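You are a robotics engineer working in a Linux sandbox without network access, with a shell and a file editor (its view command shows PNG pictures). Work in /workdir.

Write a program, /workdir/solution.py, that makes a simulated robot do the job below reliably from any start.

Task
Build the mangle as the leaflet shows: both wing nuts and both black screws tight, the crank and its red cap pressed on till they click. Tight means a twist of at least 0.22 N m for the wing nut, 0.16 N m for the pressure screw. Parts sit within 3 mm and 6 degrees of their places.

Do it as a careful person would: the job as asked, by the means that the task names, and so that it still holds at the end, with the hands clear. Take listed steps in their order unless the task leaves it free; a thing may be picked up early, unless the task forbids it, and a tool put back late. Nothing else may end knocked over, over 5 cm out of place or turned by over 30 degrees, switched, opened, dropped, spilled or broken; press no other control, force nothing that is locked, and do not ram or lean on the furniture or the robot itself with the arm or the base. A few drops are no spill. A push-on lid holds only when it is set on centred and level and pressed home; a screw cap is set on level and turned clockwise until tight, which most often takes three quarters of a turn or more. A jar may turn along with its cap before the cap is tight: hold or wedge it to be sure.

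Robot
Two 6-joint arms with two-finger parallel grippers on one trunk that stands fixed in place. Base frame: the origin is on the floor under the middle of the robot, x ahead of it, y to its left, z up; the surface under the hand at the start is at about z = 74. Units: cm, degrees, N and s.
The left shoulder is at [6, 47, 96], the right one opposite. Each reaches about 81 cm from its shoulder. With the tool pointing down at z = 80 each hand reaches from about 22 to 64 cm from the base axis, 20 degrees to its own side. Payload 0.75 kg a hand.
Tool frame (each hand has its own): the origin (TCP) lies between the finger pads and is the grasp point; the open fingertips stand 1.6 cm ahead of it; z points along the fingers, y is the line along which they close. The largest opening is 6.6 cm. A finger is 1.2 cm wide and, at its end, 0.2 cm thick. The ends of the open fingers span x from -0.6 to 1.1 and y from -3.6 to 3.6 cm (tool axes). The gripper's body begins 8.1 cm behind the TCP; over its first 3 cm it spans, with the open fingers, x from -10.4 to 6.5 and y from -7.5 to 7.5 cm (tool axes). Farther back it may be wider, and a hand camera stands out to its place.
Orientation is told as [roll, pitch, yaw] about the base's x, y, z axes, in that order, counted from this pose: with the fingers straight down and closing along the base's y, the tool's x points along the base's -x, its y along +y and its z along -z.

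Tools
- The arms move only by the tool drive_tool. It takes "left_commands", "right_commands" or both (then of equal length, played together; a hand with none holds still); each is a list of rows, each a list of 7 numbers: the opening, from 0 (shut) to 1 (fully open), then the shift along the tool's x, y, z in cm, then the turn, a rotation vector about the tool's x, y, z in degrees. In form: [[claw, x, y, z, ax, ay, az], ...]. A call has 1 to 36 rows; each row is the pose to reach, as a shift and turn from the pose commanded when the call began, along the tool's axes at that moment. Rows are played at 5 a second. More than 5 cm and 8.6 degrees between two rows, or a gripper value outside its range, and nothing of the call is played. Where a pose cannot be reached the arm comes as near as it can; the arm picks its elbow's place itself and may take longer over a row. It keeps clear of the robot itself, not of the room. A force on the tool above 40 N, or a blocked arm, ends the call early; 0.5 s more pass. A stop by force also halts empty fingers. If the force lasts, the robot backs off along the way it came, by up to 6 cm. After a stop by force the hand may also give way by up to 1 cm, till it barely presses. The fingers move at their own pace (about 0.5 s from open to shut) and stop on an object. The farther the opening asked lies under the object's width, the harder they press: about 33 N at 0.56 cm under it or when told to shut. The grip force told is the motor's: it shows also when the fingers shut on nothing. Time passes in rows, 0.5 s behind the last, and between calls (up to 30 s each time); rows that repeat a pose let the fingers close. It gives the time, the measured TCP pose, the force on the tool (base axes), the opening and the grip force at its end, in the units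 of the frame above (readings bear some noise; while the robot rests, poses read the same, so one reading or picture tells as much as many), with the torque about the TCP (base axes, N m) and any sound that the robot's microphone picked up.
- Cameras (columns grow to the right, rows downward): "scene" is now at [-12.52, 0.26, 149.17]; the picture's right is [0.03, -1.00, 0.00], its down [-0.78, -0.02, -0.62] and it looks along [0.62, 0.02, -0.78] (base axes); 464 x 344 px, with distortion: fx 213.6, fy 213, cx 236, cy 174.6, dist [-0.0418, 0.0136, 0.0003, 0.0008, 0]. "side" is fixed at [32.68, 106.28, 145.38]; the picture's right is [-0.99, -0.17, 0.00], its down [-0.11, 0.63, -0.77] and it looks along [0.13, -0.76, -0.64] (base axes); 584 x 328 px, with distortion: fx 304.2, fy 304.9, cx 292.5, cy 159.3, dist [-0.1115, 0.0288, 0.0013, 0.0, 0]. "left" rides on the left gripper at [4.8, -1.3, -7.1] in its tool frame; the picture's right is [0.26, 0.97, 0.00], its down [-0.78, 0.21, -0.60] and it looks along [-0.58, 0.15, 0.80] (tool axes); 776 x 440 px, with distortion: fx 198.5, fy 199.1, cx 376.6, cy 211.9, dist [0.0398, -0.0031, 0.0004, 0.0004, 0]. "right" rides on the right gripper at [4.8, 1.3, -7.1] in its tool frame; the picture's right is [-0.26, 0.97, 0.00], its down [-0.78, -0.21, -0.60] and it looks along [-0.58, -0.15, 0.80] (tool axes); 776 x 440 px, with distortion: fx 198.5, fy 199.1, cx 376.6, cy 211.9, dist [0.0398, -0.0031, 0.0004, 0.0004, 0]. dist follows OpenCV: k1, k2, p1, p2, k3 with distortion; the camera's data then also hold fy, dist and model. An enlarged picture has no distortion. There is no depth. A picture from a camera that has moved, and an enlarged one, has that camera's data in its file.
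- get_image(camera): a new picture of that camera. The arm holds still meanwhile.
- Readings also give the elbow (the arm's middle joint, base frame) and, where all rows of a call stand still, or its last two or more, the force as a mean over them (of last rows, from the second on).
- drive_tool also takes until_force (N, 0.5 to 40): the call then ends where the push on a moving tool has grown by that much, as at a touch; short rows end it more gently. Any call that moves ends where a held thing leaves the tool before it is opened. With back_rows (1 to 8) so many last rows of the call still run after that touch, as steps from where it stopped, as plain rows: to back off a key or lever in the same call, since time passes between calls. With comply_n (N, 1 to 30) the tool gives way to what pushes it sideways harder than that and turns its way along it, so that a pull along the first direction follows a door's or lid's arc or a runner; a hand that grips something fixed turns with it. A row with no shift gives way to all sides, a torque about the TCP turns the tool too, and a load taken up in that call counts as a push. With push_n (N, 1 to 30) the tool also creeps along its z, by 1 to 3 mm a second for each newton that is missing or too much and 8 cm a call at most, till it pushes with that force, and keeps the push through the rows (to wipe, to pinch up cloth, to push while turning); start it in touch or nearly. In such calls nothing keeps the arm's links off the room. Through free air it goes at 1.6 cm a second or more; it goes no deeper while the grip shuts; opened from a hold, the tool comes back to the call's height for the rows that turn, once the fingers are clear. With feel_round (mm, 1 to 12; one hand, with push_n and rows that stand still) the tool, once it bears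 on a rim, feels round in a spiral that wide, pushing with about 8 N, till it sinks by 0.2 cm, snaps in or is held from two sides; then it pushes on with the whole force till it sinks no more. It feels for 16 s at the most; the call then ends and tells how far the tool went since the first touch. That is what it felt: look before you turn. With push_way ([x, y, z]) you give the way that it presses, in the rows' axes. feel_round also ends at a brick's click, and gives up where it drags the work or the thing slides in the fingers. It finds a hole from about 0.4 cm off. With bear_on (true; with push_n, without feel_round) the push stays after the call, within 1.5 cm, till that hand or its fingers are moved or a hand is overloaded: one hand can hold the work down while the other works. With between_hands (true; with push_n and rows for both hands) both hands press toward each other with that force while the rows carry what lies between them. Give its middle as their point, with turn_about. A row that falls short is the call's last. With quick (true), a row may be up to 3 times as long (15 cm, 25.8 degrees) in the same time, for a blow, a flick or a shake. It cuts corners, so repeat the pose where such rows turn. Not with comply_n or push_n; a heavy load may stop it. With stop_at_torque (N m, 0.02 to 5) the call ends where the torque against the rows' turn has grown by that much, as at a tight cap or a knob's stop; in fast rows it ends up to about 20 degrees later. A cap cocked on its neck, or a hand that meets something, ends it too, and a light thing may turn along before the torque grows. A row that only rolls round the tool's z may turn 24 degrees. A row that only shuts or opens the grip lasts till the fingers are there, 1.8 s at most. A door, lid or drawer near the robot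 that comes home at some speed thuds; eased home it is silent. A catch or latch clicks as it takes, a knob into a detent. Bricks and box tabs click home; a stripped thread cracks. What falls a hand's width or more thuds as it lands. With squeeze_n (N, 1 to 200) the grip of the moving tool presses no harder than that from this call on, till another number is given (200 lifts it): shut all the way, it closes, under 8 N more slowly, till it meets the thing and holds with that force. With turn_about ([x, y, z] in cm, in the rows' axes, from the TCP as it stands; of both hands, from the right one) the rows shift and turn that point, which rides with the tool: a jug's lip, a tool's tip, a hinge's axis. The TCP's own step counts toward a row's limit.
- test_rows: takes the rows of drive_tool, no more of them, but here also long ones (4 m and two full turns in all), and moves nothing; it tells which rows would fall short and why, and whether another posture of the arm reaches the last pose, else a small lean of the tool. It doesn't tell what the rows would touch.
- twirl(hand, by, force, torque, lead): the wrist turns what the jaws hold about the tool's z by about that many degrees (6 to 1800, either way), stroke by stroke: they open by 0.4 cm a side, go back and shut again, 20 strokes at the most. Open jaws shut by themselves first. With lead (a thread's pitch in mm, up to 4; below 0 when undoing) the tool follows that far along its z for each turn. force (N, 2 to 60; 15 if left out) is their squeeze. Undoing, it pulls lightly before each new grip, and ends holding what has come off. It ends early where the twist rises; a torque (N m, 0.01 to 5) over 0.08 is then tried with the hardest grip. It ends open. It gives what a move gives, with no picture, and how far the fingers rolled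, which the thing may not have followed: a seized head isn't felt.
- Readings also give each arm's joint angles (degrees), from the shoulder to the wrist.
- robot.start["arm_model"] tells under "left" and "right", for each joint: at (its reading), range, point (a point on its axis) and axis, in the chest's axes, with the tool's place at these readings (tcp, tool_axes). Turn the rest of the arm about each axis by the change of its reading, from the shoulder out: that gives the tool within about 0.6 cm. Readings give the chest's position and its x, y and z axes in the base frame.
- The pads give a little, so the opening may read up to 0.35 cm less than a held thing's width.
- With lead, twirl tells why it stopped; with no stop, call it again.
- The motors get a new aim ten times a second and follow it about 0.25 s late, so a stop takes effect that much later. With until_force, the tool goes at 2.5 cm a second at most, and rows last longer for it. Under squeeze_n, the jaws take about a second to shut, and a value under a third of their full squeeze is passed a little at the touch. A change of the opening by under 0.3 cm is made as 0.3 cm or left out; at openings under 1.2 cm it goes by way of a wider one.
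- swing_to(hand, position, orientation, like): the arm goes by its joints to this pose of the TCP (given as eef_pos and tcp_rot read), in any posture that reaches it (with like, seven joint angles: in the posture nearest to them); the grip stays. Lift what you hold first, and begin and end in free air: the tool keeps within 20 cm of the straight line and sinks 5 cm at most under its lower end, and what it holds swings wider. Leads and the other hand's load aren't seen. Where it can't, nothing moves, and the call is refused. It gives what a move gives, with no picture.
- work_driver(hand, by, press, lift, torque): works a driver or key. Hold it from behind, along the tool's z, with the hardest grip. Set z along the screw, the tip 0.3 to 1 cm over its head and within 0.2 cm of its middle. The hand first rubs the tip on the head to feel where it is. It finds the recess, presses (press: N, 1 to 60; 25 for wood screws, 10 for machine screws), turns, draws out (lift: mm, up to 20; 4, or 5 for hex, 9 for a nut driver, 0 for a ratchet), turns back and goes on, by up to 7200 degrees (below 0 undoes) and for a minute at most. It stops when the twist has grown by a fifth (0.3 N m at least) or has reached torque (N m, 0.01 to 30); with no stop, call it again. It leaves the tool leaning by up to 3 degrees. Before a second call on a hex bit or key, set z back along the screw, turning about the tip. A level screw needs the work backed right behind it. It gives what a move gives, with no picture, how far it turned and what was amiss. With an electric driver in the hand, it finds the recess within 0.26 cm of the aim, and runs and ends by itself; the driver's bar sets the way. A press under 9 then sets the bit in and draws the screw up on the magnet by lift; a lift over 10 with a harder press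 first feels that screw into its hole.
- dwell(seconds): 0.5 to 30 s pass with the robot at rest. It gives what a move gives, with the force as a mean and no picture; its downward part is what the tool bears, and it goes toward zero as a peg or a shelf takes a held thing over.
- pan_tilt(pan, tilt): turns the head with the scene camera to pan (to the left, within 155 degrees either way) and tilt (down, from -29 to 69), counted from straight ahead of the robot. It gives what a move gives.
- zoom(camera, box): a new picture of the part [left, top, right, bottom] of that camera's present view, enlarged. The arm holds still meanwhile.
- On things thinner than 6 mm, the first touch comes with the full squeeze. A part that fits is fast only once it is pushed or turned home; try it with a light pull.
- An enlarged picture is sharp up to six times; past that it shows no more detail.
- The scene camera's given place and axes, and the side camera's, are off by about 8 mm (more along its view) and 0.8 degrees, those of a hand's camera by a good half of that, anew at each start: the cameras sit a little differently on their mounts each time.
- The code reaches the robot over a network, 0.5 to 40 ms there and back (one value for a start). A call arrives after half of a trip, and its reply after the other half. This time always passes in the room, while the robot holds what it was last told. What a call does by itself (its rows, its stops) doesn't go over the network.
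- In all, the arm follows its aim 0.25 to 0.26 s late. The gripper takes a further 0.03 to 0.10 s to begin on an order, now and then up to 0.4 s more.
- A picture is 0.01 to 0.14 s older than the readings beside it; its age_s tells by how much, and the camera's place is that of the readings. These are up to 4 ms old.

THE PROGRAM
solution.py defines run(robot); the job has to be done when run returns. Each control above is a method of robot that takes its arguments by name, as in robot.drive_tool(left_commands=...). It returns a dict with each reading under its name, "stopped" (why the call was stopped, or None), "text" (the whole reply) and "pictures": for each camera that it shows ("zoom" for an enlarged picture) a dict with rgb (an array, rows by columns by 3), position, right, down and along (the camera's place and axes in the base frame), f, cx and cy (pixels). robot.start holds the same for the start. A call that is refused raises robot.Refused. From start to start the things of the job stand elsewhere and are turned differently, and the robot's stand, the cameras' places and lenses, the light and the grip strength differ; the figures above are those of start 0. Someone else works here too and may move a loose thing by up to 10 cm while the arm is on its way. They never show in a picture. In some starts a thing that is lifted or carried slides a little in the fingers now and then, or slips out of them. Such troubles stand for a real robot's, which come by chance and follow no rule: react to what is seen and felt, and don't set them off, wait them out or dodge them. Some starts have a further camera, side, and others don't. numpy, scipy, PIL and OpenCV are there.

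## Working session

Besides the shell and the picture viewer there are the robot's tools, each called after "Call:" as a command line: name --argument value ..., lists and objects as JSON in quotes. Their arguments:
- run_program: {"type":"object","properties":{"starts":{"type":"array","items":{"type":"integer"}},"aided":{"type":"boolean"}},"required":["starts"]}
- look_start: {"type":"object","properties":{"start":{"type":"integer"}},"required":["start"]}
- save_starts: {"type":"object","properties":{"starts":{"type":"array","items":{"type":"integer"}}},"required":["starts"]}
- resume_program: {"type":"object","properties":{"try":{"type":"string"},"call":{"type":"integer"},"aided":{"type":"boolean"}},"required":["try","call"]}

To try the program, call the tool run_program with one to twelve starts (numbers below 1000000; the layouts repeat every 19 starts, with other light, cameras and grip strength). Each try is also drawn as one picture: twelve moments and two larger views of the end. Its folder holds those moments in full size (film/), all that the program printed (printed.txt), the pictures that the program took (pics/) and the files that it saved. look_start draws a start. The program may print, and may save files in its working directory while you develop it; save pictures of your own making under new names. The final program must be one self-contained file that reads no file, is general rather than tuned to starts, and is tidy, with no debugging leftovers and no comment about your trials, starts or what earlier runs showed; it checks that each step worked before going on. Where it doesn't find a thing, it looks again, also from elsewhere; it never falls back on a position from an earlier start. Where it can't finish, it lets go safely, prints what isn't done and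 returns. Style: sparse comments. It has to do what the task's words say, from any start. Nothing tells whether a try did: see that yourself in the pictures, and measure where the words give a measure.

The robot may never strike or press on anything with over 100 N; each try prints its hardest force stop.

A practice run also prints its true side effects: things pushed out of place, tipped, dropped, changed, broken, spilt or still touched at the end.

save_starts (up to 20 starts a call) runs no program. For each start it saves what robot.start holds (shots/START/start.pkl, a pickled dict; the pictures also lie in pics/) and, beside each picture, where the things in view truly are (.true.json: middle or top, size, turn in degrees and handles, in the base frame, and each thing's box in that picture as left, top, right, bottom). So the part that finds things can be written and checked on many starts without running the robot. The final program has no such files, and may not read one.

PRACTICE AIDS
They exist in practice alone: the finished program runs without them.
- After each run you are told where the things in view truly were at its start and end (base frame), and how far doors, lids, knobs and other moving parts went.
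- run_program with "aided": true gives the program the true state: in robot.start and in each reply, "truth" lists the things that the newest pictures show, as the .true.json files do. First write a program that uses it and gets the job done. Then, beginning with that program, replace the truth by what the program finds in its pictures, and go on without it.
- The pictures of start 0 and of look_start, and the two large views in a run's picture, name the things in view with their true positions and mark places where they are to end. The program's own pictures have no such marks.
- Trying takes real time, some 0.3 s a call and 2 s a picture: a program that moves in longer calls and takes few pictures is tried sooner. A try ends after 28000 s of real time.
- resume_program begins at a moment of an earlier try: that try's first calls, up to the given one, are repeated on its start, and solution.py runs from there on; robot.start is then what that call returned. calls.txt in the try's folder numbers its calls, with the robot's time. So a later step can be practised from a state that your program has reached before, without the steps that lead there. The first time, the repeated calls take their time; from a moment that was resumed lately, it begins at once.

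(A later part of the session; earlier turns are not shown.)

```bash
cd /workdir; cat dev/geo.py dev/shapes.py dev/ex.py
```

```text
import math
import time

import cv2
import numpy as np
from scipy import ndimage, optimize
from scipy.spatial import ConvexHull
from scipy.spatial.transform import Rotation

# ---------------------------------------------------------------- geometry

DOWN = np.diag([-1.0, 1.0, -1.0])
EX, EY, EZ = np.eye(3)


def unit(v):
    v = np.asarray(v, float)
    return v / np.linalg.norm(v)


def wrap(deg, period=360.0):
    return (deg + period / 2) % period - period / 2


def rot(v):
    """Rotation matrix of a rotation vector in degrees."""
    return cv2.Rodrigues(np.radians(np.asarray(v, float)))[0]


def rotvec(R):
    return np.degrees(Rotation.from_matrix(R[:3, :3]).as_rotvec())


def pose(p=(0, 0, 0), R=None):
    T = np.eye(4)
    T[:3, 3] = p
    if R is not None:
        T[:3, :3] = R
    return T


def shift(x, y, z):
    return pose((x, y, z))


def turn(x, y, z):
    return pose(R=rot((x, y, z)))


def flat(x, y, z, yaw):
    return pose((x, y, z), rot((0, 0, yaw)))


def inv(T):
    return pose(-T[:3, :3].T @ T[:3, 3], T[:3, :3].T)


def apply(T, p):
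    return np.asarray(p, float) @ T[:3, :3].T + T[:3, 3]


def yaw_of(T):
    return math.degrees(math.atan2(T[1, 0], T[0, 0]))


def angle(a, b):
    return math.degrees(math.acos(np.clip(np.dot(unit(a), unit(b)), -1, 1)))


def gap(A, B):
    return np.linalg.norm(A[:3, 3] - B[:3, 3]), np.linalg.norm(rotvec(A[:3, :3].T @ B[:3, :3]))


def blend(A, B, s):
    R = A[:3, :3] @ rot(s * rotvec(A[:3, :3].T @ B[:3, :3]))
    return pose(A[:3, 3] + s * (B[:3, 3] - A[:3, 3]), R)


def swivel(a, b):
    """The shortest rotation that takes direction a to direction b."""
    axis = np.cross(unit(a), unit(b))
    n = np.linalg.norm(axis)
    return np.eye(3) if n < 1e-9 else rot(axis / n * angle(a, b))


def read_pose(reply, side):
    R = Rotation.from_euler('xyz', reply[side + '_tcp_rot'], degrees=True).as_matrix()
    return pose(reply[side + '_eef_pos'], R @ DOWN)


class Chain:
    """Kinematics of one arm, from the arm model in the start readings."""

    def __init__(self, start, side):
        model = start['arm_model'][side]
        used = [0, 1, 3, 4, 5, 6]
        at = np.array(model['at'], float)[used]
        self.limits = np.array(model['range'], float)[used]
        points = np.array(model['point'], float)[used] + start['chest position']
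        self.sign = float(np.sign(model['axis'][0][2]))
        self.base = points[1]
        out = rot((0, 0, self.sign * at[0])) @ EX
        upper = points[2] - points[1]
        self.upper = np.linalg.norm(upper)
        self.crook = math.degrees(math.atan2(upper @ out, upper[2])) - at[1]
        self.fore = np.linalg.norm(points[4] - points[2])
        self.hand = np.linalg.norm(np.array(model['tcp']) + start['chest position'] - points[4])
        self.mount = np.array([[0.0, 0, 1], [0, 1, 0], [-1, 0, 0]])
        self.signs = np.array([self.sign, 1, 1, self.sign, 1, self.sign])

    def frames(self, q):
        """Joint points, joint axes and the tool pose."""
        q = np.asarray(q, float) * self.signs
        R0 = rot((0, 0, q[0]))
        R1 = R0 @ rot((0, q[1] + self.crook, 0))
        elbow = self.base + R1[:, 2] * self.upper
        R2 = R0 @ rot((0, q[1] + q[2] - 90, 0))
        wrist = elbow + R2[:, 0] * self.fore
        R3 = R2 @ rot((q[3], 0, 0))
        R4 = R3 @ rot((0, q[4], 0))
        R5 = R4 @ rot((q[5], 0, 0))
        points = np.array([self.base, self.base, elbow, wrist, wrist, wrist])
        axes = np.array([EZ, R0[:, 1], R0[:, 1], R2[:, 0], R3[:, 1], R4[:, 0]]) * self.signs[:, None]
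        return points, axes, pose(wrist + R5[:, 0] * self.hand, R5 @ self.mount)

    def forward(self, q):
        return self.frames(q)[2]

    def jacobian(self, q):
        """Shift (cm) and turn (degrees) of the tool for each degree of each joint."""
        points, axes, T = self.frames(q)
        return np.vstack([np.radians(np.cross(axes, T[:3, 3] - points)).T, axes.T])

    def inverse(self, T, near=None, slack=0.0):
        """Joint angles for a tool pose, or None where it is out of reach."""
        w = T[:3, 3] - T[:3, 2] * self.hand - self.base
        d = np.linalg.norm(w)
        if d > self.upper + self.fore - slack or d < 8:
            return None
        azimuth = math.degrees(math.atan2(w[1], w[0]))
        bend = math.degrees(math.acos((d * d - self.upper ** 2 - self.fore ** 2) / (2 * self.upper * self.fore)))
        lift = math.degrees(math.acos((d * d + self.upper ** 2 - self.fore ** 2) / (2 * d * self.upper)))
        q1 = math.degrees(math.atan2(math.hypot(w[0], w[1]), w[2])) - lift - self.crook
        q2 = bend + self.crook
        M = (rot((0, 0, azimuth)) @ rot((0, q1 + q2 - 90, 0))).T @ T[:3, :3] @ self.mount.T
        best = None
        for s in (1, -1):
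            q4 = s * math.degrees(math.acos(np.clip(M[0, 0], -1, 1)))
            q3 = math.degrees(math.atan2(s * M[1, 0], -s * M[2, 0]))
            q5 = math.degrees(math.atan2(s * M[0, 1], s * M[0, 2]))
            q = np.array([azimuth, q1, q2, q3, q4, q5]) * self.signs
            if near is not None:
                q[3:] = near[3:] + wrap(q[3:] - near[3:])
                if best is None or np.abs(q - near).sum() < np.abs(best - near).sum():
                    best = q
            elif s == 1:
                best = q
        if (best < self.limits[:, 0] + 2 * slack).any() or (best > self.limits[:, 1] - 2 * slack).any():
            return None
        return best
from vis import *

# ---------------------------------------------------------------- the hand and the parts (cm)

TIP = 1.6
PAD_X = 0.3


def finger_shapes():
    wedge = np.array([(0.874, 0, TIP), (-0.146, 0, TIP), (1.746, 0.427, -3), (-1.744, 0.427, -3),
                      (0.874, 0.065, TIP), (-0.146, 0.065, TIP), (1.773, 2.129, -3), (-1.744, 2.129, -3)])
    root = np.array([(x, y, z) for x, z in ((1.75, -3), (-1.75, -3), (1.9, -4), (1.9, -9), (-1.9, -9), (-2.3, -5.3))
                     for y in (0.5, 2.13 if z == -3 else 2.6)])
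    hump = np.array([(1.92 + 0.9 * math.cos(a), y, -5.15 + 0.9 * math.sin(a)) for a in np.arange(10) * np.pi / 5
                     for y in (0.6, 2.6)])
    return [[s * (1, k, 1) for s in (wedge, root, hump)] for k in (1, -1)]


FINGERS = [Shape([], plain=s) for s in finger_shapes()]


def fingers(T, opening):
    return [(f, T @ shift(0, k * opening / 2, 0)) for f, k in zip(FINGERS, (1, -1))]


def find_mount(view, told, opening):
    """The tool's true pose in the hand camera's frame, from the outline of the fingertips."""
    solids = [s[0] + (0, k * opening / 2, 0) for s, k in zip(finger_shapes(), (1, -1))]
    tips = Shape(solids, step=0.12, only=lambda p: p[:, 2] > -2.6)
    prior = spread(0.4, 0.4, 0.5, 0.3, 0.3, 0.3)
    fits = [refine(view, tips, T, prior, reaches=(20, 10, 5, 3), anchor=told)
            for _, T in slide(view, tips, told, 0.11 * view.f[0], keep=3)]
    return max(fits, key=lambda f: f.score)


WALL_X, STUD_Y, POST_TOP, STUD_TOP = 10.5, 3.1, 16.2, 19.6
BRACKET_TOP, BRACKET_PIN_Y = 6.8, 6.8


def frame_shape():
    half = [slab(9.8, 11.2, [(0.81, 4.2), (4.6, 4.2), (4.6, 12.2), (1.5, 12.2), (0.81, 11.42)]),
            box(9.8, 11.2, 1.5, 4.6, 12.2, POST_TOP - 0.05),
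            slab(9.8, 11.2, [(4.6, 4.2), (8.6, 6.22), (8.6, BRACKET_TOP), (4.6, BRACKET_TOP)]),
            lathe([(BRACKET_TOP, 0.3), (8.2, 0.3), (8.35, 0.16)], WALL_X, BRACKET_PIN_Y, 12)]
    wall = mirrored(half, 1) + [slab(9.8, 11.2, [(-6.38, 1.2), (6.38, 1.2), (4.6, 4.2), (-4.6, 4.2)]),
                                box(8.63, 8.93, -5.17, 5.17, 1.2, 1.78)]
    solids = mirrored(wall, 0) + mirrored([box(-8.93, 8.93, 5.17, 5.47, 1.2, 1.78)], 1)
    solids.append(np.vstack([box(-12.2, 12.2, -7.5, 7.5, 0.15, 1.05), box(-12.05, 12.05, -7.35, 7.35, 0, 1.2)]))
    for k in (1, -1):
        solids.append(lathe([(POST_TOP - 0.05, 0.38), (19.35, 0.38), (19.5, 0.24)], k * WALL_X, k * STUD_Y, 12))
        solids.append(lathe([(POST_TOP - 0.05, 0.37), (17.12, 0.37), (17.27, 0.23)], k * WALL_X, -k * STUD_Y, 12))
    return Shape(solids, step=0.25, only=lambda p: p[:, 2] > 0.5)
# exploration helpers (not part of the solution)
import pickle
from geo import *
np.set_printoptions(precision=2,suppress=True,linewidth=200)
class XArm:
    def __init__(s,robot,side,start=None):
        s.r=robot; s.side=side; s.ch=Chain(start or robot.start,side); s.upd(robot.start); s.cmd=s.T.copy(); s.grip=1.0
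    def upd(s,r):
        s.last=r; s.T=read_pose(r,s.side); s.q=np.array(r[s.side+'_joint angles'])[[0,1,3,4,5,6]]; s.F=np.array(r[s.side+'_ft_force'])
        return r
    def swing(s,T):
        e=Rotation.from_matrix(T[:3,:3]@DOWN).as_euler('xyz',degrees=True)
        q=s.ch.inverse(T)
        r=s.r.swing_to(hand=s.side,position=[float(v) for v in T[:3,3]],orientation=[float(v) for v in e],like=[float(v) for v in np.insert(q,2,0)])
        s.cmd=T.copy(); return s.upd(r)
    def play(s,poses,**kw):
        for i in range(0,len(poses),36):
            ch=poses[i:i+36]; rows=[]
            for P in ch:
                D=inv(s.cmd)@P
                rows.append([float(v) for v in [s.grip,*D[:3,3],*rotvec(D)]])
            r=s.upd(s.r.drive_tool(**{s.side+'_commands':rows},**kw)); s.cmd=ch[-1].copy()
            if r['stopped']: print('STOP',r['stopped']); s.cmd=s.T.copy(); break
        return r
    def line(s,T,step=4.0,**kw):
        d,a=gap(s.cmd,T); n=max(1,int(np.ceil(max(d/step,a/8))))
        return s.play([blend(s.cmd,T,(i+1)/n) for i in range(n)],**kw)
    def joint(s,T):
        q0=s.ch.inverse(s.cmd); q1=s.ch.inverse(T)
        if q1 is None: print('unreachable',T[:3,3]); return None
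        n=1
        while True:
            P=[s.ch.forward(q0+(q1-q0)*i/n) for i in range(n+1)]
            if all(gap(a,b)[0]<4.5 and gap(a,b)[1]<8 for a,b in zip(P,P[1:])): break
            n+=1
        return s.play(P[1:])
def tool(x,y,z,yaw=0,tilt=0,toward=None):
    R=rot((0,0,yaw))@DOWN
    if tilt:
        a=yaw if toward is None else toward
        R=rot(-tilt*(rot((0,0,a))@EY))@R
    return pose((x,y,z),R)
class Shots:
    def __init__(s,robot): s.r=robot; s.all=[]
    def take(s,cam,tag,box=None,arm=None):
        r=s.r.get_image(camera=cam) if box is None else s.r.zoom(camera=cam,box=[int(v) for v in box])
        p=dict(r['pictures'][cam if box is None else 'zoom']); p['tag']=tag; p['cam']=cam
        if arm is not None: p['T']=arm.T.copy(); p['q']=arm.q.copy(); p['cmd']=arm.cmd.copy(); p['open']=arm.last[arm.side+'_opening']
        p['truth']=r.get('truth')
        s.all.append(p); return p
    def around(s,cam,tag,point,half,arm=None,base=None):
        p=base or s.take(cam,tag+'_full',arm=arm)
        v=np.array(point)-p['position']; x,y,z=v@p['right'],v@p['down'],v@p['along']
        u,w=p['cx']+p['f']*x/z,p['cy']+p['f']*y/z; h=p['f']*half/z
        H,W=p['rgb'].shape[:2]
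        return s.take(cam,tag,[max(0,u-h),max(0,w-h),min(W,u+h),min(H,w+h)],arm)
    def save(s,name='shots.pkl'): pickle.dump(s.all,open(name,'wb'))
def mosaic(S,cam,tag,point,half,arm=None,zoom=5.0):
    p=S.take(cam,tag+'_full',arm=arm)
    v=np.array(point)-p['position']; x,y,z=v@p['right'],v@p['down'],v@p['along']
    u,w=p['cx']+p['f']*x/z,p['cy']+p['f']*y/z; h=p['f']*half/z; H,W=p['rgb'].shape[:2]
    x0,y0,x1,y1=max(0,u-h),max(0,w-h),min(W,u+h),min(H,w+h)
    tw,th=W/zoom,H/zoom; f=p['f']*zoom
    nx,ny=int(np.ceil((x1-x0)/tw/.9)),int(np.ceil((y1-y0)/th/.9))
    ow,oh=int((x1-x0)*zoom),int((y1-y0)*zoom); cx,cy=(p['cx']-x0)*zoom,(p['cy']-y0)*zoom
    acc=np.zeros((oh,ow,3),np.float32); ws=np.zeros((oh,ow),np.float32)+1e-6
    for a in (np.linspace(x0,x1-tw,nx) if nx>1 else [np.clip(u-tw/2,0,W-tw)]):
        for b in (np.linspace(y0,y1-th,ny) if ny>1 else [np.clip(w-th/2,0,H-th)]):
            q=S.r.zoom(camera=cam,box=[int(max(a,0)),int(max(b,0)),int(a+tw),int(b+th)])['pictures']['zoom']; s=f/q['f']
            M=np.array([[s,0,cx-.5-(q['cx']-.5)*s],[0,s,cy-.5-(q['cy']-.5)*s]])
            hh,ww=q['rgb'].shape[:2]; m=np.minimum.outer(np.minimum(np.arange(hh),np.arange(hh)[::-1]),np.minimum(np.arange(ww),np.arange(ww)[::-1])).astype(np.float32)
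            m=cv2.warpAffine(np.maximum(m-2,0),M,(ow,oh)); acc+=cv2.warpAffine(q['rgb'],M,(ow,oh),flags=cv2.INTER_CUBIC)*m[...,None]; ws+=m
    o={k:v for k,v in p.items() if k not in('dist','fy')}; o.update(rgb=(acc/ws[...,None]).astype(np.uint8),f=f,cx=cx,cy=cy,tag=tag); S.all.append(o); return o
def aim(side,cam,target,up=0):
    # tool pose that puts the camera at cam with target a little above the picture's middle
    d=unit(np.array(target,float)-cam); az=math.degrees(math.atan2(d[1],d[0])); el=math.degrees(math.asin(-d[2]))
    T=tool(0,0,0,az,(90-el)-up); T[:3,3]=np.array(cam)-T[:3,:3]@np.array([4.8,-1.3 if side=='left' else 1.3,-7.1]); return T
def hop(A,T,z=103):
    if A.ch.inverse(T) is None: print('cannot',T[:3,3]); return False
    for zz in (z,z-4,z-8):
        if A.cmd[2,3]>=zz: break
        U=pose(np.r_[A.cmd[:2,3],zz],A.cmd[:3,:3])
        if A.ch.inverse(U) is not None: A.line(U); break
    for zz in (z,z-4,z-8,T[2,3]):
        U=pose(np.r_[T[:2,3],max(zz,T[2,3])],T[:3,:3])
        if A.ch.inverse(U) is not None: A.joint(U); break
    A.joint(T); A.play([T]); return True
```

```bash
cd /workdir; cat dev/vis.py
```

```text
from geo import *

# ---------------------------------------------------------------- shapes and model fitting


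def box(x0, x1, y0, y1, z0, z1):
    return np.array([(x, y, z) for x in (x0, x1) for y in (y0, y1) for z in (z0, z1)], float)


def slab(x0, x1, outline):
    """A convex (y, z) outline drawn out along x."""
    return np.array([(x, y, z) for x in (x0, x1) for y, z in outline], float)


def lathe(profile, x=0.0, y=0.0, n=18):
    """A convex (z, radius) profile turned about an upright axis."""
    a = np.arange(n) * 2 * np.pi / n
    grow = 2 / (1 + math.cos(np.pi / n))
    return np.vstack([np.c_[x + grow * r * np.cos(a), y + grow * r * np.sin(a), np.full(n, z)] for z, r in profile])


def ring(x, y, z, r, n=18):
    return lathe([(z, r)], x, y, n)


def mirrored(solids, axis):
    flip = np.ones(3)
    flip[axis] = -1
    return list(solids) + [s * flip for s in solids]


class Shape:
    """A union of convex solids, with points along its edges and along the rims of its holes."""

    def __init__(self, solids, rims=(), step=0.2, plain=(), only=None, colours=None, creases=True):
        self.solids = list(solids) + list(plain)
        self.colours = colours if isinstance(colours, list) else [colours] * len(self.solids)
        self.vertices = np.vstack(list(solids) + list(rims) + list(plain))
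        planes, edges, first = [], [], 0
        for k, v in enumerate(self.solids):
            hull = ConvexHull(v)
            eq = hull.equations
            planes.append(eq[np.unique(np.round(eq, 3) + 0.0, axis=0, return_index=True)[1]])
            if k >= len(solids):
                continue
            for f, others in enumerate(hull.neighbors):
                for j, g in enumerate(others):
                    if g > f and eq[f, :3] @ eq[g, :3] < 0.9999:
                        a, b = np.delete(hull.simplices[f], j) + first
                        sharp = creases and eq[f, :3] @ eq[g, :3] < 0.82
                        edges.append((a, b, eq[f, :3], eq[g, :3], sharp, False, self.colours[k] or ''))
            first += len(v)
        for v in rims:
            up = unit(np.cross(v[1] - v[0], v[2] - v[1]))
            edges += [(first + i, first + (i + 1) % len(v), up, up, True, True, '') for i in range(len(v))]
            first += len(v)
        self.planes = np.vstack(planes).astype(np.float32)
        self.starts = np.cumsum([0] + [len(p) for p in planes[:-1]])
        self.middles = np.array([(v.min(0) + v.max(0)) / 2 for v in self.solids])
        self.radii = np.array([np.linalg.norm(v - m, axis=1).max() for v, m in zip(self.solids, self.middles)])
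        self.middle = (self.vertices.min(0) + self.vertices.max(0)) / 2
        if edges:
            self._sample(edges, step, only)

    def _sample(self, edges, step, only):
        a, b, n1, n2, sharp, rim, colour = (np.array(c) for c in zip(*edges))
        length = np.linalg.norm(self.vertices[b] - self.vertices[a], axis=1)
        count = np.maximum(1, np.round(length / step)).astype(int)
        e = np.repeat(np.arange(len(a)), count)
        t = np.concatenate([(np.arange(c) + 0.5) / c for c in count])[:, None]
        points = (1 - t) * self.vertices[a[e]] + t * self.vertices[b[e]]
        along = ((self.vertices[b] - self.vertices[a]) / length[:, None])[e]
        across = np.cross(along, n1[e])
        angles = (np.arange(12) + 0.37) * np.pi / 6
        filled = sum(self.contains(points + 0.02 * (math.cos(w) * n1[e] + math.sin(w) * across)).astype(int)
                     for w in angles)
        real = rim[e] | (filled < 6) | ~sharp[e] & (filled < 7) | sharp[e] & (filled > 7) & (filled < 11)
        keep = real & (rim[e] | (length[e] > 0.25 * step) | (np.arange(len(e)) % 2 == 0))
        if only is not None:
            keep &= only(points)
        e = e[keep]
        self.links = (a[e], b[e], t[keep])
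        self.points, self.along = points[keep], along[keep]
        self.n1, self.n2, self.sharp, self.colour = n1[e], n2[e], sharp[e], colour[e]
        self.inner = filled[keep] > 7

    def contains(self, points):
        d = points.astype(np.float32) @ self.planes[:, :3].T + self.planes[:, 3]
        return (np.maximum.reduceat(d, self.starts, axis=1) < 0).any(1)

    def hides(self, points, eye, margin=0.03):
        """Which of the points this shape hides from the eye (all in its own frame)."""
        hidden = np.zeros(len(points), bool)
        rays = points - eye
        length = np.linalg.norm(rays, axis=1)
        to_middle = self.middles - eye
        reach = (rays / length[:, None]) @ to_middle.T
        near = ((to_middle ** 2).sum(1) - reach ** 2 < self.radii ** 2) & (reach - self.radii < length[:, None])
        for k in np.flatnonzero(near.any(0)):
            i = np.flatnonzero(near[:, k] & ~hidden)
            planes = self.planes[self.starts[k]:self.starts[k + 1] if k + 1 < len(self.starts) else None]
            a = points[i] @ planes[:, :3].T + planes[:, 3] + margin
            b = planes[:, :3] @ eye + planes[:, 3] + margin
            t = a / (a - b + 1e-12)
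            enter = np.where(a > 0, np.where(b > 0, 2.0, t), 0.0).max(1)
            leave = np.where((a <= 0) & (b > 0), t, 1.0).min(1)
            hidden[i] = enter < leave
        return hidden


class View:
    """One picture with its lens. Poses of things are given in the camera's frame."""

    def __init__(self, picture, tint=None):
        self.rgb = np.ascontiguousarray(picture['rgb'])
        self.h, self.w = self.rgb.shape[:2]
        self.f = np.array([picture['f'], picture.get('fy', picture['f'])])
        self.c = np.array([picture['cx'], picture['cy']]) - 0.5
        self.dist = np.array(picture.get('dist', [0] * 5), float)
        u, _, vt = np.linalg.svd(np.c_[picture['right'], picture['down'], picture['along']])
        self.told = pose(picture['position'], u @ vt)
        self.smooth = cv2.GaussianBlur(self.rgb.astype(np.float32), (0, 0), 0.7)
        self._bearings, self._likes = {}, {}
        logs = np.log(self.smooth + 8)
        self.chroma, self.light = logs[..., ::2] - logs[..., 1:2], logs.mean(2)
        if tint is not None:
            self.balance(tint)

    def balance(self, tint):
        """Takes the table's colour and brightness in this picture as the measure for all others."""
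        chroma, light = self.chroma[::4, ::4], self.light[::4, ::4]
        table = (np.abs(chroma - tint).max(2) < 0.05) & (light > 4.5)
        enough = table.mean() > 0.04
        self.tint = np.median(chroma[table], axis=0) if enough else np.asarray(tint, np.float32)
        self.level = float(np.percentile(light[table], 60)) if enough else 5.3

    def like(self, colour):
        """For each pixel, from 0 to 1, how well it suits a colour."""
        if colour not in self._likes:
            r, b = np.moveaxis(self.chroma - self.tint, 2, 0)
            light = self.light - self.level
            if colour == 'green':
                m = ramp(-r, 0.14, 0.3) * ramp(-r - 2 * b, -0.05, 0.1)
            elif colour == 'red':
                m = ramp(r + np.minimum(b, 0), 0.2, 0.4)
            elif colour == 'brass':
                m = ramp(-b - 1.2 * r, 0.18, 0.35) * ramp(r, -0.25, -0.15) * ramp(-b, 0.25, 0.4)
            elif colour == 'blue':
                m = ramp(b - r, 0.3, 0.5) * ramp(b, 0.1, 0.2)
            elif colour == 'wood':
                r = r + 0.1 * ramp(self.smooth[..., 0], 225, 250)
                m = ramp(r - b, 0.11, 0.22) * ramp(r - 0.2 * b, 0.04, 0.09) * ramp(-b, 0.01, 0.06)
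                m *= (1 - self.like('brass')) * (1 - self.like('red'))
            elif colour == 'plain':
                m = 1 - np.max([self.like(c) for c in ('green', 'red', 'brass', 'blue', 'wood')], axis=0)
            elif colour == 'white':
                m = ramp(b - r, 0.05, 0.11) * ramp(light, -0.25, -0.05) * self.like('plain')
            elif colour == 'cream':
                m = ramp(light, 0.04, 0.12) * self.like('plain')
            elif colour == 'black':
                m = ramp(-light, 0.45, 0.75) * ramp(b - r, 0.0, 0.08) * self.like('plain')
            elif colour == 'steel':
                m = np.maximum(ramp(b - r, 0.06, 0.13), ramp(-light, 0.8, 1.2))
                m = m * cv2.erode(self.like('plain'), np.ones((3, 3)))
            else:
                m = ramp(-np.hypot(r, b), -0.11, -0.07) * ramp(-np.abs(light + 0.15), -0.5, -0.35)
            self._likes[colour] = m.astype(np.float32)
        return self._likes[colour]

    def project(self, p):
        p = np.atleast_2d(p)
        x = p[:, :2] / np.maximum(p[:, 2:], 0.3)
        if self.dist.any():
            k1, k2, p1, p2 = self.dist[:4]
            r = np.minimum((x ** 2).sum(1), 6.0)
            xy = 2 * x[:, 0] * x[:, 1]
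            x = x * (1 + k1 * r + k2 * r * r)[:, None] + np.c_[p1 * xy + p2 * (r + 2 * x[:, 0] ** 2),
                                                               p2 * xy + p1 * (r + 2 * x[:, 1] ** 2)]
        return x * self.f + self.c

    def rays(self, uv):
        K = np.array([[self.f[0], 0, self.c[0]], [0, self.f[1], self.c[1]], [0, 0, 1]])
        x = cv2.undistortPoints(np.array(uv, float).reshape(-1, 1, 2), K, self.dist)[:, 0]
        return np.c_[x, np.ones(len(x))]

    def inside(self, uv, border=3):
        return (uv >= border).all(-1) & (uv[..., 0] < self.w - border) & (uv[..., 1] < self.h - border)

    def outline(self, shape, T, others=(), limit=900):
        """The edge points of a shape that can be seen: indices, pixels and normals in the picture."""
        eye = inv(T)[:3, 3]
        to_eye = eye - shape.points
        f1, f2 = (to_eye * shape.n1).sum(1) > 0, (to_eye * shape.n2).sum(1) > 0
        i = np.flatnonzero((f1 != f2) | shape.sharp & f1)
        p = apply(T, shape.points[i])
        i = i[self.inside(self.project(p)) & (p[:, 2] > 1)]
        if len(i) > 2 * limit:
            i = i[np.linspace(0, len(i) - 1, 2 * limit).astype(int)]
        i = i[~shape.hides(shape.points[i], eye)]
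        for other, P in others:
            back = inv(P)
            i = i[~other.hides(apply(back @ T, shape.points[i]), back[:3, 3], -0.03)]
        p = apply(T, shape.points[i])
        uv = self.project(p)
        d = self.project(p + 0.01 * shape.along[i] @ T[:3, :3].T) - uv
        size = np.linalg.norm(d, axis=1)
        normal = np.c_[-d[:, 1], d[:, 0]] / np.maximum(size, 1e-9)[:, None]
        out = self.project(p + 0.01 * (shape.n1[i] + shape.n2[i]) @ T[:3, :3].T) - uv
        normal *= np.where((out * normal).sum(1) < 0, -1, 1)[:, None]
        ok = size > 0.0025 * self.f[0] / p[:, 2]
        return i[ok], uv[ok], normal[ok], (f1 != f2)[i[ok]] & ~shape.inner[i[ok]]

    def profiles(self, uv, normal, reach):
        """How much like an edge the picture is at each step along each normal."""
        s = np.arange(-reach - 1, reach + 2, dtype=np.float32)
        line = (uv[:, None] + s[None, :, None] * normal[:, None]).astype(np.float32)
        side = (np.c_[normal[:, 1], -normal[:, 0]][:, None] * 1.2).astype(np.float32)
        a, b, c = (cv2.remap(self.smooth, line + k * side, None, cv2.INTER_LINEAR, borderMode=cv2.BORDER_REPLICATE)
                   for k in (-1, 0, 1))
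        mean = (a + b + c) / 3
        level = ndimage.uniform_filter1d(mean.mean(2), 9, axis=1, mode='nearest')[:, 1:-1] + 40
        across = tinted_norm(mean[:, 2:] - mean[:, :-2]) / 2
        lengthwise = tinted_norm(c - a)[:, 1:-1] / 2.4
        return np.maximum(across - 0.8 * lengthwise, 0) / level

    def suits(self, uv, normal, offset, colour, rim):
        """How well the colours on the two sides of each edge agree with the shape."""
        factor = np.ones(offset.shape)
        for name in set(colour) - {'', 'cream'}:
            i = np.flatnonzero(colour == name)
            inner, outer = (cv2.remap(self.like(name), (uv[i, None] + (offset[i] + s)[..., None] * normal[i, None])
                                      .astype(np.float32), None, cv2.INTER_LINEAR) for s in (-2.2, 2.2))
            agree = np.where(rim[i, None], inner * (1 - 0.35 * outer), np.minimum(inner, outer))
            floor = 0.5 if name in ('steel', 'white', 'black') else 0.15
            factor[i] = floor + (1 - floor) * agree
        return factor

    def bearings(self, stride):
        """Edge strength for each of twelve directions, at a stride, with an empty border."""
        if stride not in self._bearings:
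            image = self.smooth[:self.h // stride * stride, :self.w // stride * stride]
            image = cv2.resize(image, (self.w // stride, self.h // stride), interpolation=cv2.INTER_AREA)
            grey = image.mean(2, keepdims=True)
            level = cv2.blur(grey, (7, 7)) + 40
            image = np.dstack([grey, 1.22 * (image - grey)])
            gx, gy = (cv2.Sobel(image, cv2.CV_32F, a, 1 - a, scale=0.125) for a in (1, 0))
            xx, xy, yy = (gx * gx).sum(2), (gx * gy).sum(2), (gy * gy).sum(2)
            size = np.sqrt(np.hypot(xx - yy, 2 * xy)) / level
            size = size ** 2 / (size ** 2 + 0.03 ** 2)
            direction = np.arctan2(2 * xy, xx - yy)
            maps = [size * np.maximum(np.cos(direction - k * np.pi / 6), 0) ** 3 for k in range(12)]
            maps = np.array([cv2.GaussianBlur(m.astype(np.float32), (0, 0), 1.0) for m in maps])
            self._bearings[stride] = np.pad(maps, ((0, 0), (1, 1), (1, 1)))
        return self._bearings[stride]


def ramp(x, low, high):
    return np.clip((x - low) / (high - low), 0, 1)


def tinted_norm(d):
    grey = d.mean(-1)
    return np.sqrt(grey ** 2 + 1.5 * ((d - grey[..., None]) ** 2).sum(-1))


def peaks(strength, count=4):
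    """Offsets and weights of the strongest maxima in each profile."""
    left, mid, right = strength[:, :-2], strength[:, 1:-1], strength[:, 2:]
    height = np.where((mid > left) & (mid >= right), mid, 0)
    j = np.argsort(-height, axis=1)[:, :count]
    left, mid, right, height = (np.take_along_axis(a, j, 1) for a in (left, mid, right, height))
    offset = j + 1 - strength.shape[1] // 2 + np.clip(0.5 * (left - right) / (left - 2 * mid + right - 1e-9), -0.5, 0.5)
    return offset, height ** 2 / (height ** 2 + 0.025 ** 2) * (0.5 + 0.5 * height / (height.max(1, keepdims=True) + 1e-6))


def twist(x):
    return pose(x[:3], rot(x[3:]))


def untwist(T):
    return np.r_[T[:3, 3], rotvec(T)]


def pixel_rates(view, T, points, normal):
    """Pixels along each normal for each cm and degree of a step of the body in its own frame."""
    p = apply(T, points)
    uv = view.project(p)
    g = np.stack([((view.project(p + 0.001 * T[:3, k]) - uv) * normal).sum(1) for k in range(3)], 1) / 0.001
    return np.c_[g, np.radians(np.cross(points, g))]


def pull(offset, weight, now, sigma):
    """Where each edge point is drawn to, and how firmly."""
    w = weight * np.exp(-0.5 * ((offset - now[:, None]) / sigma) ** 2)
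    total = w.sum(1)
    return (w * offset).sum(1) / (total + 1e-9), total / (total + 0.25)


def spread(*sigmas):
    """The information matrix of independent errors."""
    return np.diag(1.0 / np.array(sigmas, float) ** 2)


def carry(T):
    """Maps a step in the frame T to the same step in T's parent frame."""
    R, (x, y, z) = T[:3, :3], T[:3, 3]
    A = np.zeros((6, 6))
    A[:3, :3] = A[3:, 3:] = R
    A[:3, 3:] = np.radians(np.array([[0, -z, y], [z, 0, -x], [-y, x, 0]]) @ R)
    return A


class Fit:
    def __init__(self, T, score=0.0, count=0, info=None):
        self.T, self.score, self.count = T, score, count
        self.info = np.zeros((6, 6)) if info is None else info


def refine(view, shape, T, prior, others=(), reaches=(10, 4), anchor=None):
    """Fits a shape's pose to the edges in a picture; prior is the information on steps away from anchor."""
    anchor = T if anchor is None else anchor
    fit = Fit(T)
    for reach in reaches:
        i, uv, normal, rim = view.outline(shape, T, others)
        if len(i) < 12:
            return Fit(T)
        offset, weight = peaks(view.profiles(uv, normal, reach + 2))
        weight = weight * view.suits(uv, normal, offset, shape.colour[i], rim)
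        trust = np.where(rim, 1.0, 0.6) * min(1.0, 60 / len(i))
        points = shape.points[i]
        for sigma in np.geomspace(reach / 2, max(0.8, reach / 7), 7):
            now = ((view.project(apply(T, points)) - uv) * normal).sum(1)
            target, firm = pull(offset, weight, now, sigma)
            J = pixel_rates(view, T, points, normal)
            w = firm * trust / max(0.5, 0.5 * sigma) ** 2
            H = J.T @ (J * w[:, None])
            T = T @ twist(np.linalg.solve(H + prior, J.T @ (w * (target - now)) - prior @ untwist(inv(anchor) @ T)))
        now = ((view.project(apply(T, points)) - uv) * normal).sum(1)
        close = (weight * np.exp(-0.5 * ((offset - now[:, None]) / 1.3) ** 2)).max(1)
        fit = Fit(T, float(close @ trust / trust.sum()), len(i), H)
    return fit


def slide(view, shape, T, radius, others=(), keep=1):
    """Tries a shape at every shift in the picture up to radius (pixels); gives the best poses with their scores."""
    i, uv, normal, rim = view.outline(shape, T, others, 250)
    if len(i) < 12:
        return [(0.0, T)]
    stride = max(1, int(radius / 14))
    maps = view.bearings(stride)
    k = np.round(np.arctan2(normal[:, 1], normal[:, 0]) / np.pi * len(maps)).astype(int) % len(maps)
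    steps = np.arange(-(int(radius) // stride), int(radius) // stride + 1)
    u = np.clip(np.round((uv[:, 0, None] + 0.5) / stride - 0.5).astype(int) + steps + 1, 0, maps.shape[2] - 1)
    v = np.clip(np.round((uv[:, 1, None] + 0.5) / stride - 0.5).astype(int) + steps + 1, 0, maps.shape[1] - 1)
    trust = np.where(rim, 1.0, 0.5)
    score = np.tensordot(trust, maps[k[:, None, None], v[:, :, None], u[:, None, :]], 1) / trust.sum()
    score *= 1 - 0.15 * (steps[:, None] ** 2 + steps ** 2) / steps[-1] ** 2
    tops = np.argwhere(score == ndimage.maximum_filter(score, 5))
    tops = tops[np.argsort(-score[tuple(tops.T)])[:keep]]
    middle = np.median(uv, axis=0)
    here = view.rays(middle)[0]
    return [(float(score[a, b]), pose(R=swivel(here, view.rays(middle + stride * steps[[b, a]])[0])) @ T) for a, b in tops]


def paint(mask, pixels):
    hull = cv2.convexHull(np.clip(pixels * 8, -1e6, 1e6).astype(np.int32))
    cv2.fillConvexPoly(mask, hull, 1.0, cv2.LINE_8, 3)


def covered(view, others):
    """The pixels that other shapes take up."""
    mask = np.zeros((view.h, view.w), np.float32)
    for shape, T in others:
        for solid in shape.solids:
            p = apply(T, solid)
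            if (p[:, 2] > 0.3).any():
                paint(mask, view.project(p))
    return mask


class Plan:
    """A picture as seen straight down from the camera's place, to scale at one height."""

    def __init__(self, view, camera, middle, half, height, scale, others=()):
        self.view, self.eye, self.height, self.scale = view, camera[:3, 3], height, scale
        self.corner = np.asarray(middle[:2], float) - half
        self.size = np.maximum(np.round(2 * np.broadcast_to(half, 2) * scale).astype(int), 2)
        grid = np.mgrid[:self.size[1], :self.size[0]][::-1].reshape(2, -1).T / scale + self.corner
        p = apply(inv(camera), np.c_[grid, np.full(len(grid), height)])
        uv = view.project(p)
        uv[(p[:, 2] < 1) | (np.linalg.norm(p[:, :2], axis=1) > 2.4 * p[:, 2])] = -10
        self.uv = uv.reshape(self.size[1], self.size[0], 2).astype(np.float32)
        self.known = self.warp(1 - cv2.dilate(covered(view, others), np.ones((5, 5))))

    def warp(self, image):
        return cv2.remap(image, self.uv, None, cv2.INTER_LINEAR)

    def pixels(self, p):
        drop = (self.eye[2] - self.height) / np.maximum(self.eye[2] - p[:, 2:], 0.5)
        return (self.eye[:2] + (p[:, :2] - self.eye[:2]) * drop - self.corner) * self.scale

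    def match(self, shape, T, reach):
        """The best shift of a shape up to reach (cm), by how its colours fill its silhouette."""
        hulls = [self.pixels(apply(T, s)) for s in shape.solids]
        band, reach = max(2, round(0.5 * self.scale)), max(1, round(reach * self.scale))
        low = np.floor(np.vstack(hulls).min(0)).astype(int) - band
        size = np.ceil(np.vstack(hulls).max(0)).astype(int) + band + 1 - low
        masks = {c: np.zeros(size[::-1], np.float32) for c in shape.colours if c}
        for hull, colour in zip(hulls, shape.colours):
            if colour:
                paint(masks[colour], hull - low)
        whole = np.max(list(masks.values()), axis=0)
        score = 0
        for colour, mask in masks.items():
            edge = cv2.dilate(mask, np.ones((2 * band + 1,) * 2)) * (1 - whole)
            kernel = (mask - 0.7 * edge * mask.sum() / max(edge.sum(), 1)) / sum(m.sum() for m in masks.values())
            score = score + cv2.matchTemplate(self.window(colour, low - reach, size + 2 * reach), kernel, cv2.TM_CCORR)
        _, best, _, at = cv2.minMaxLoc(score)
        return best, shift(*(np.array(at) - reach) / self.scale, 0) @ T

    def like(self, colour):
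        if not hasattr(self, colour):
            setattr(self, colour, self.warp(self.view.like(colour)) * self.known + 0.3 * (1 - self.known))
        return getattr(self, colour)

    def window(self, colour, low, size):
        move = np.array([[1, 0, -low[0]], [0, 1, -low[1]]], np.float32)
        return cv2.warpAffine(self.like(colour), move, tuple(map(int, size)), flags=cv2.INTER_NEAREST, borderValue=0.3)
```

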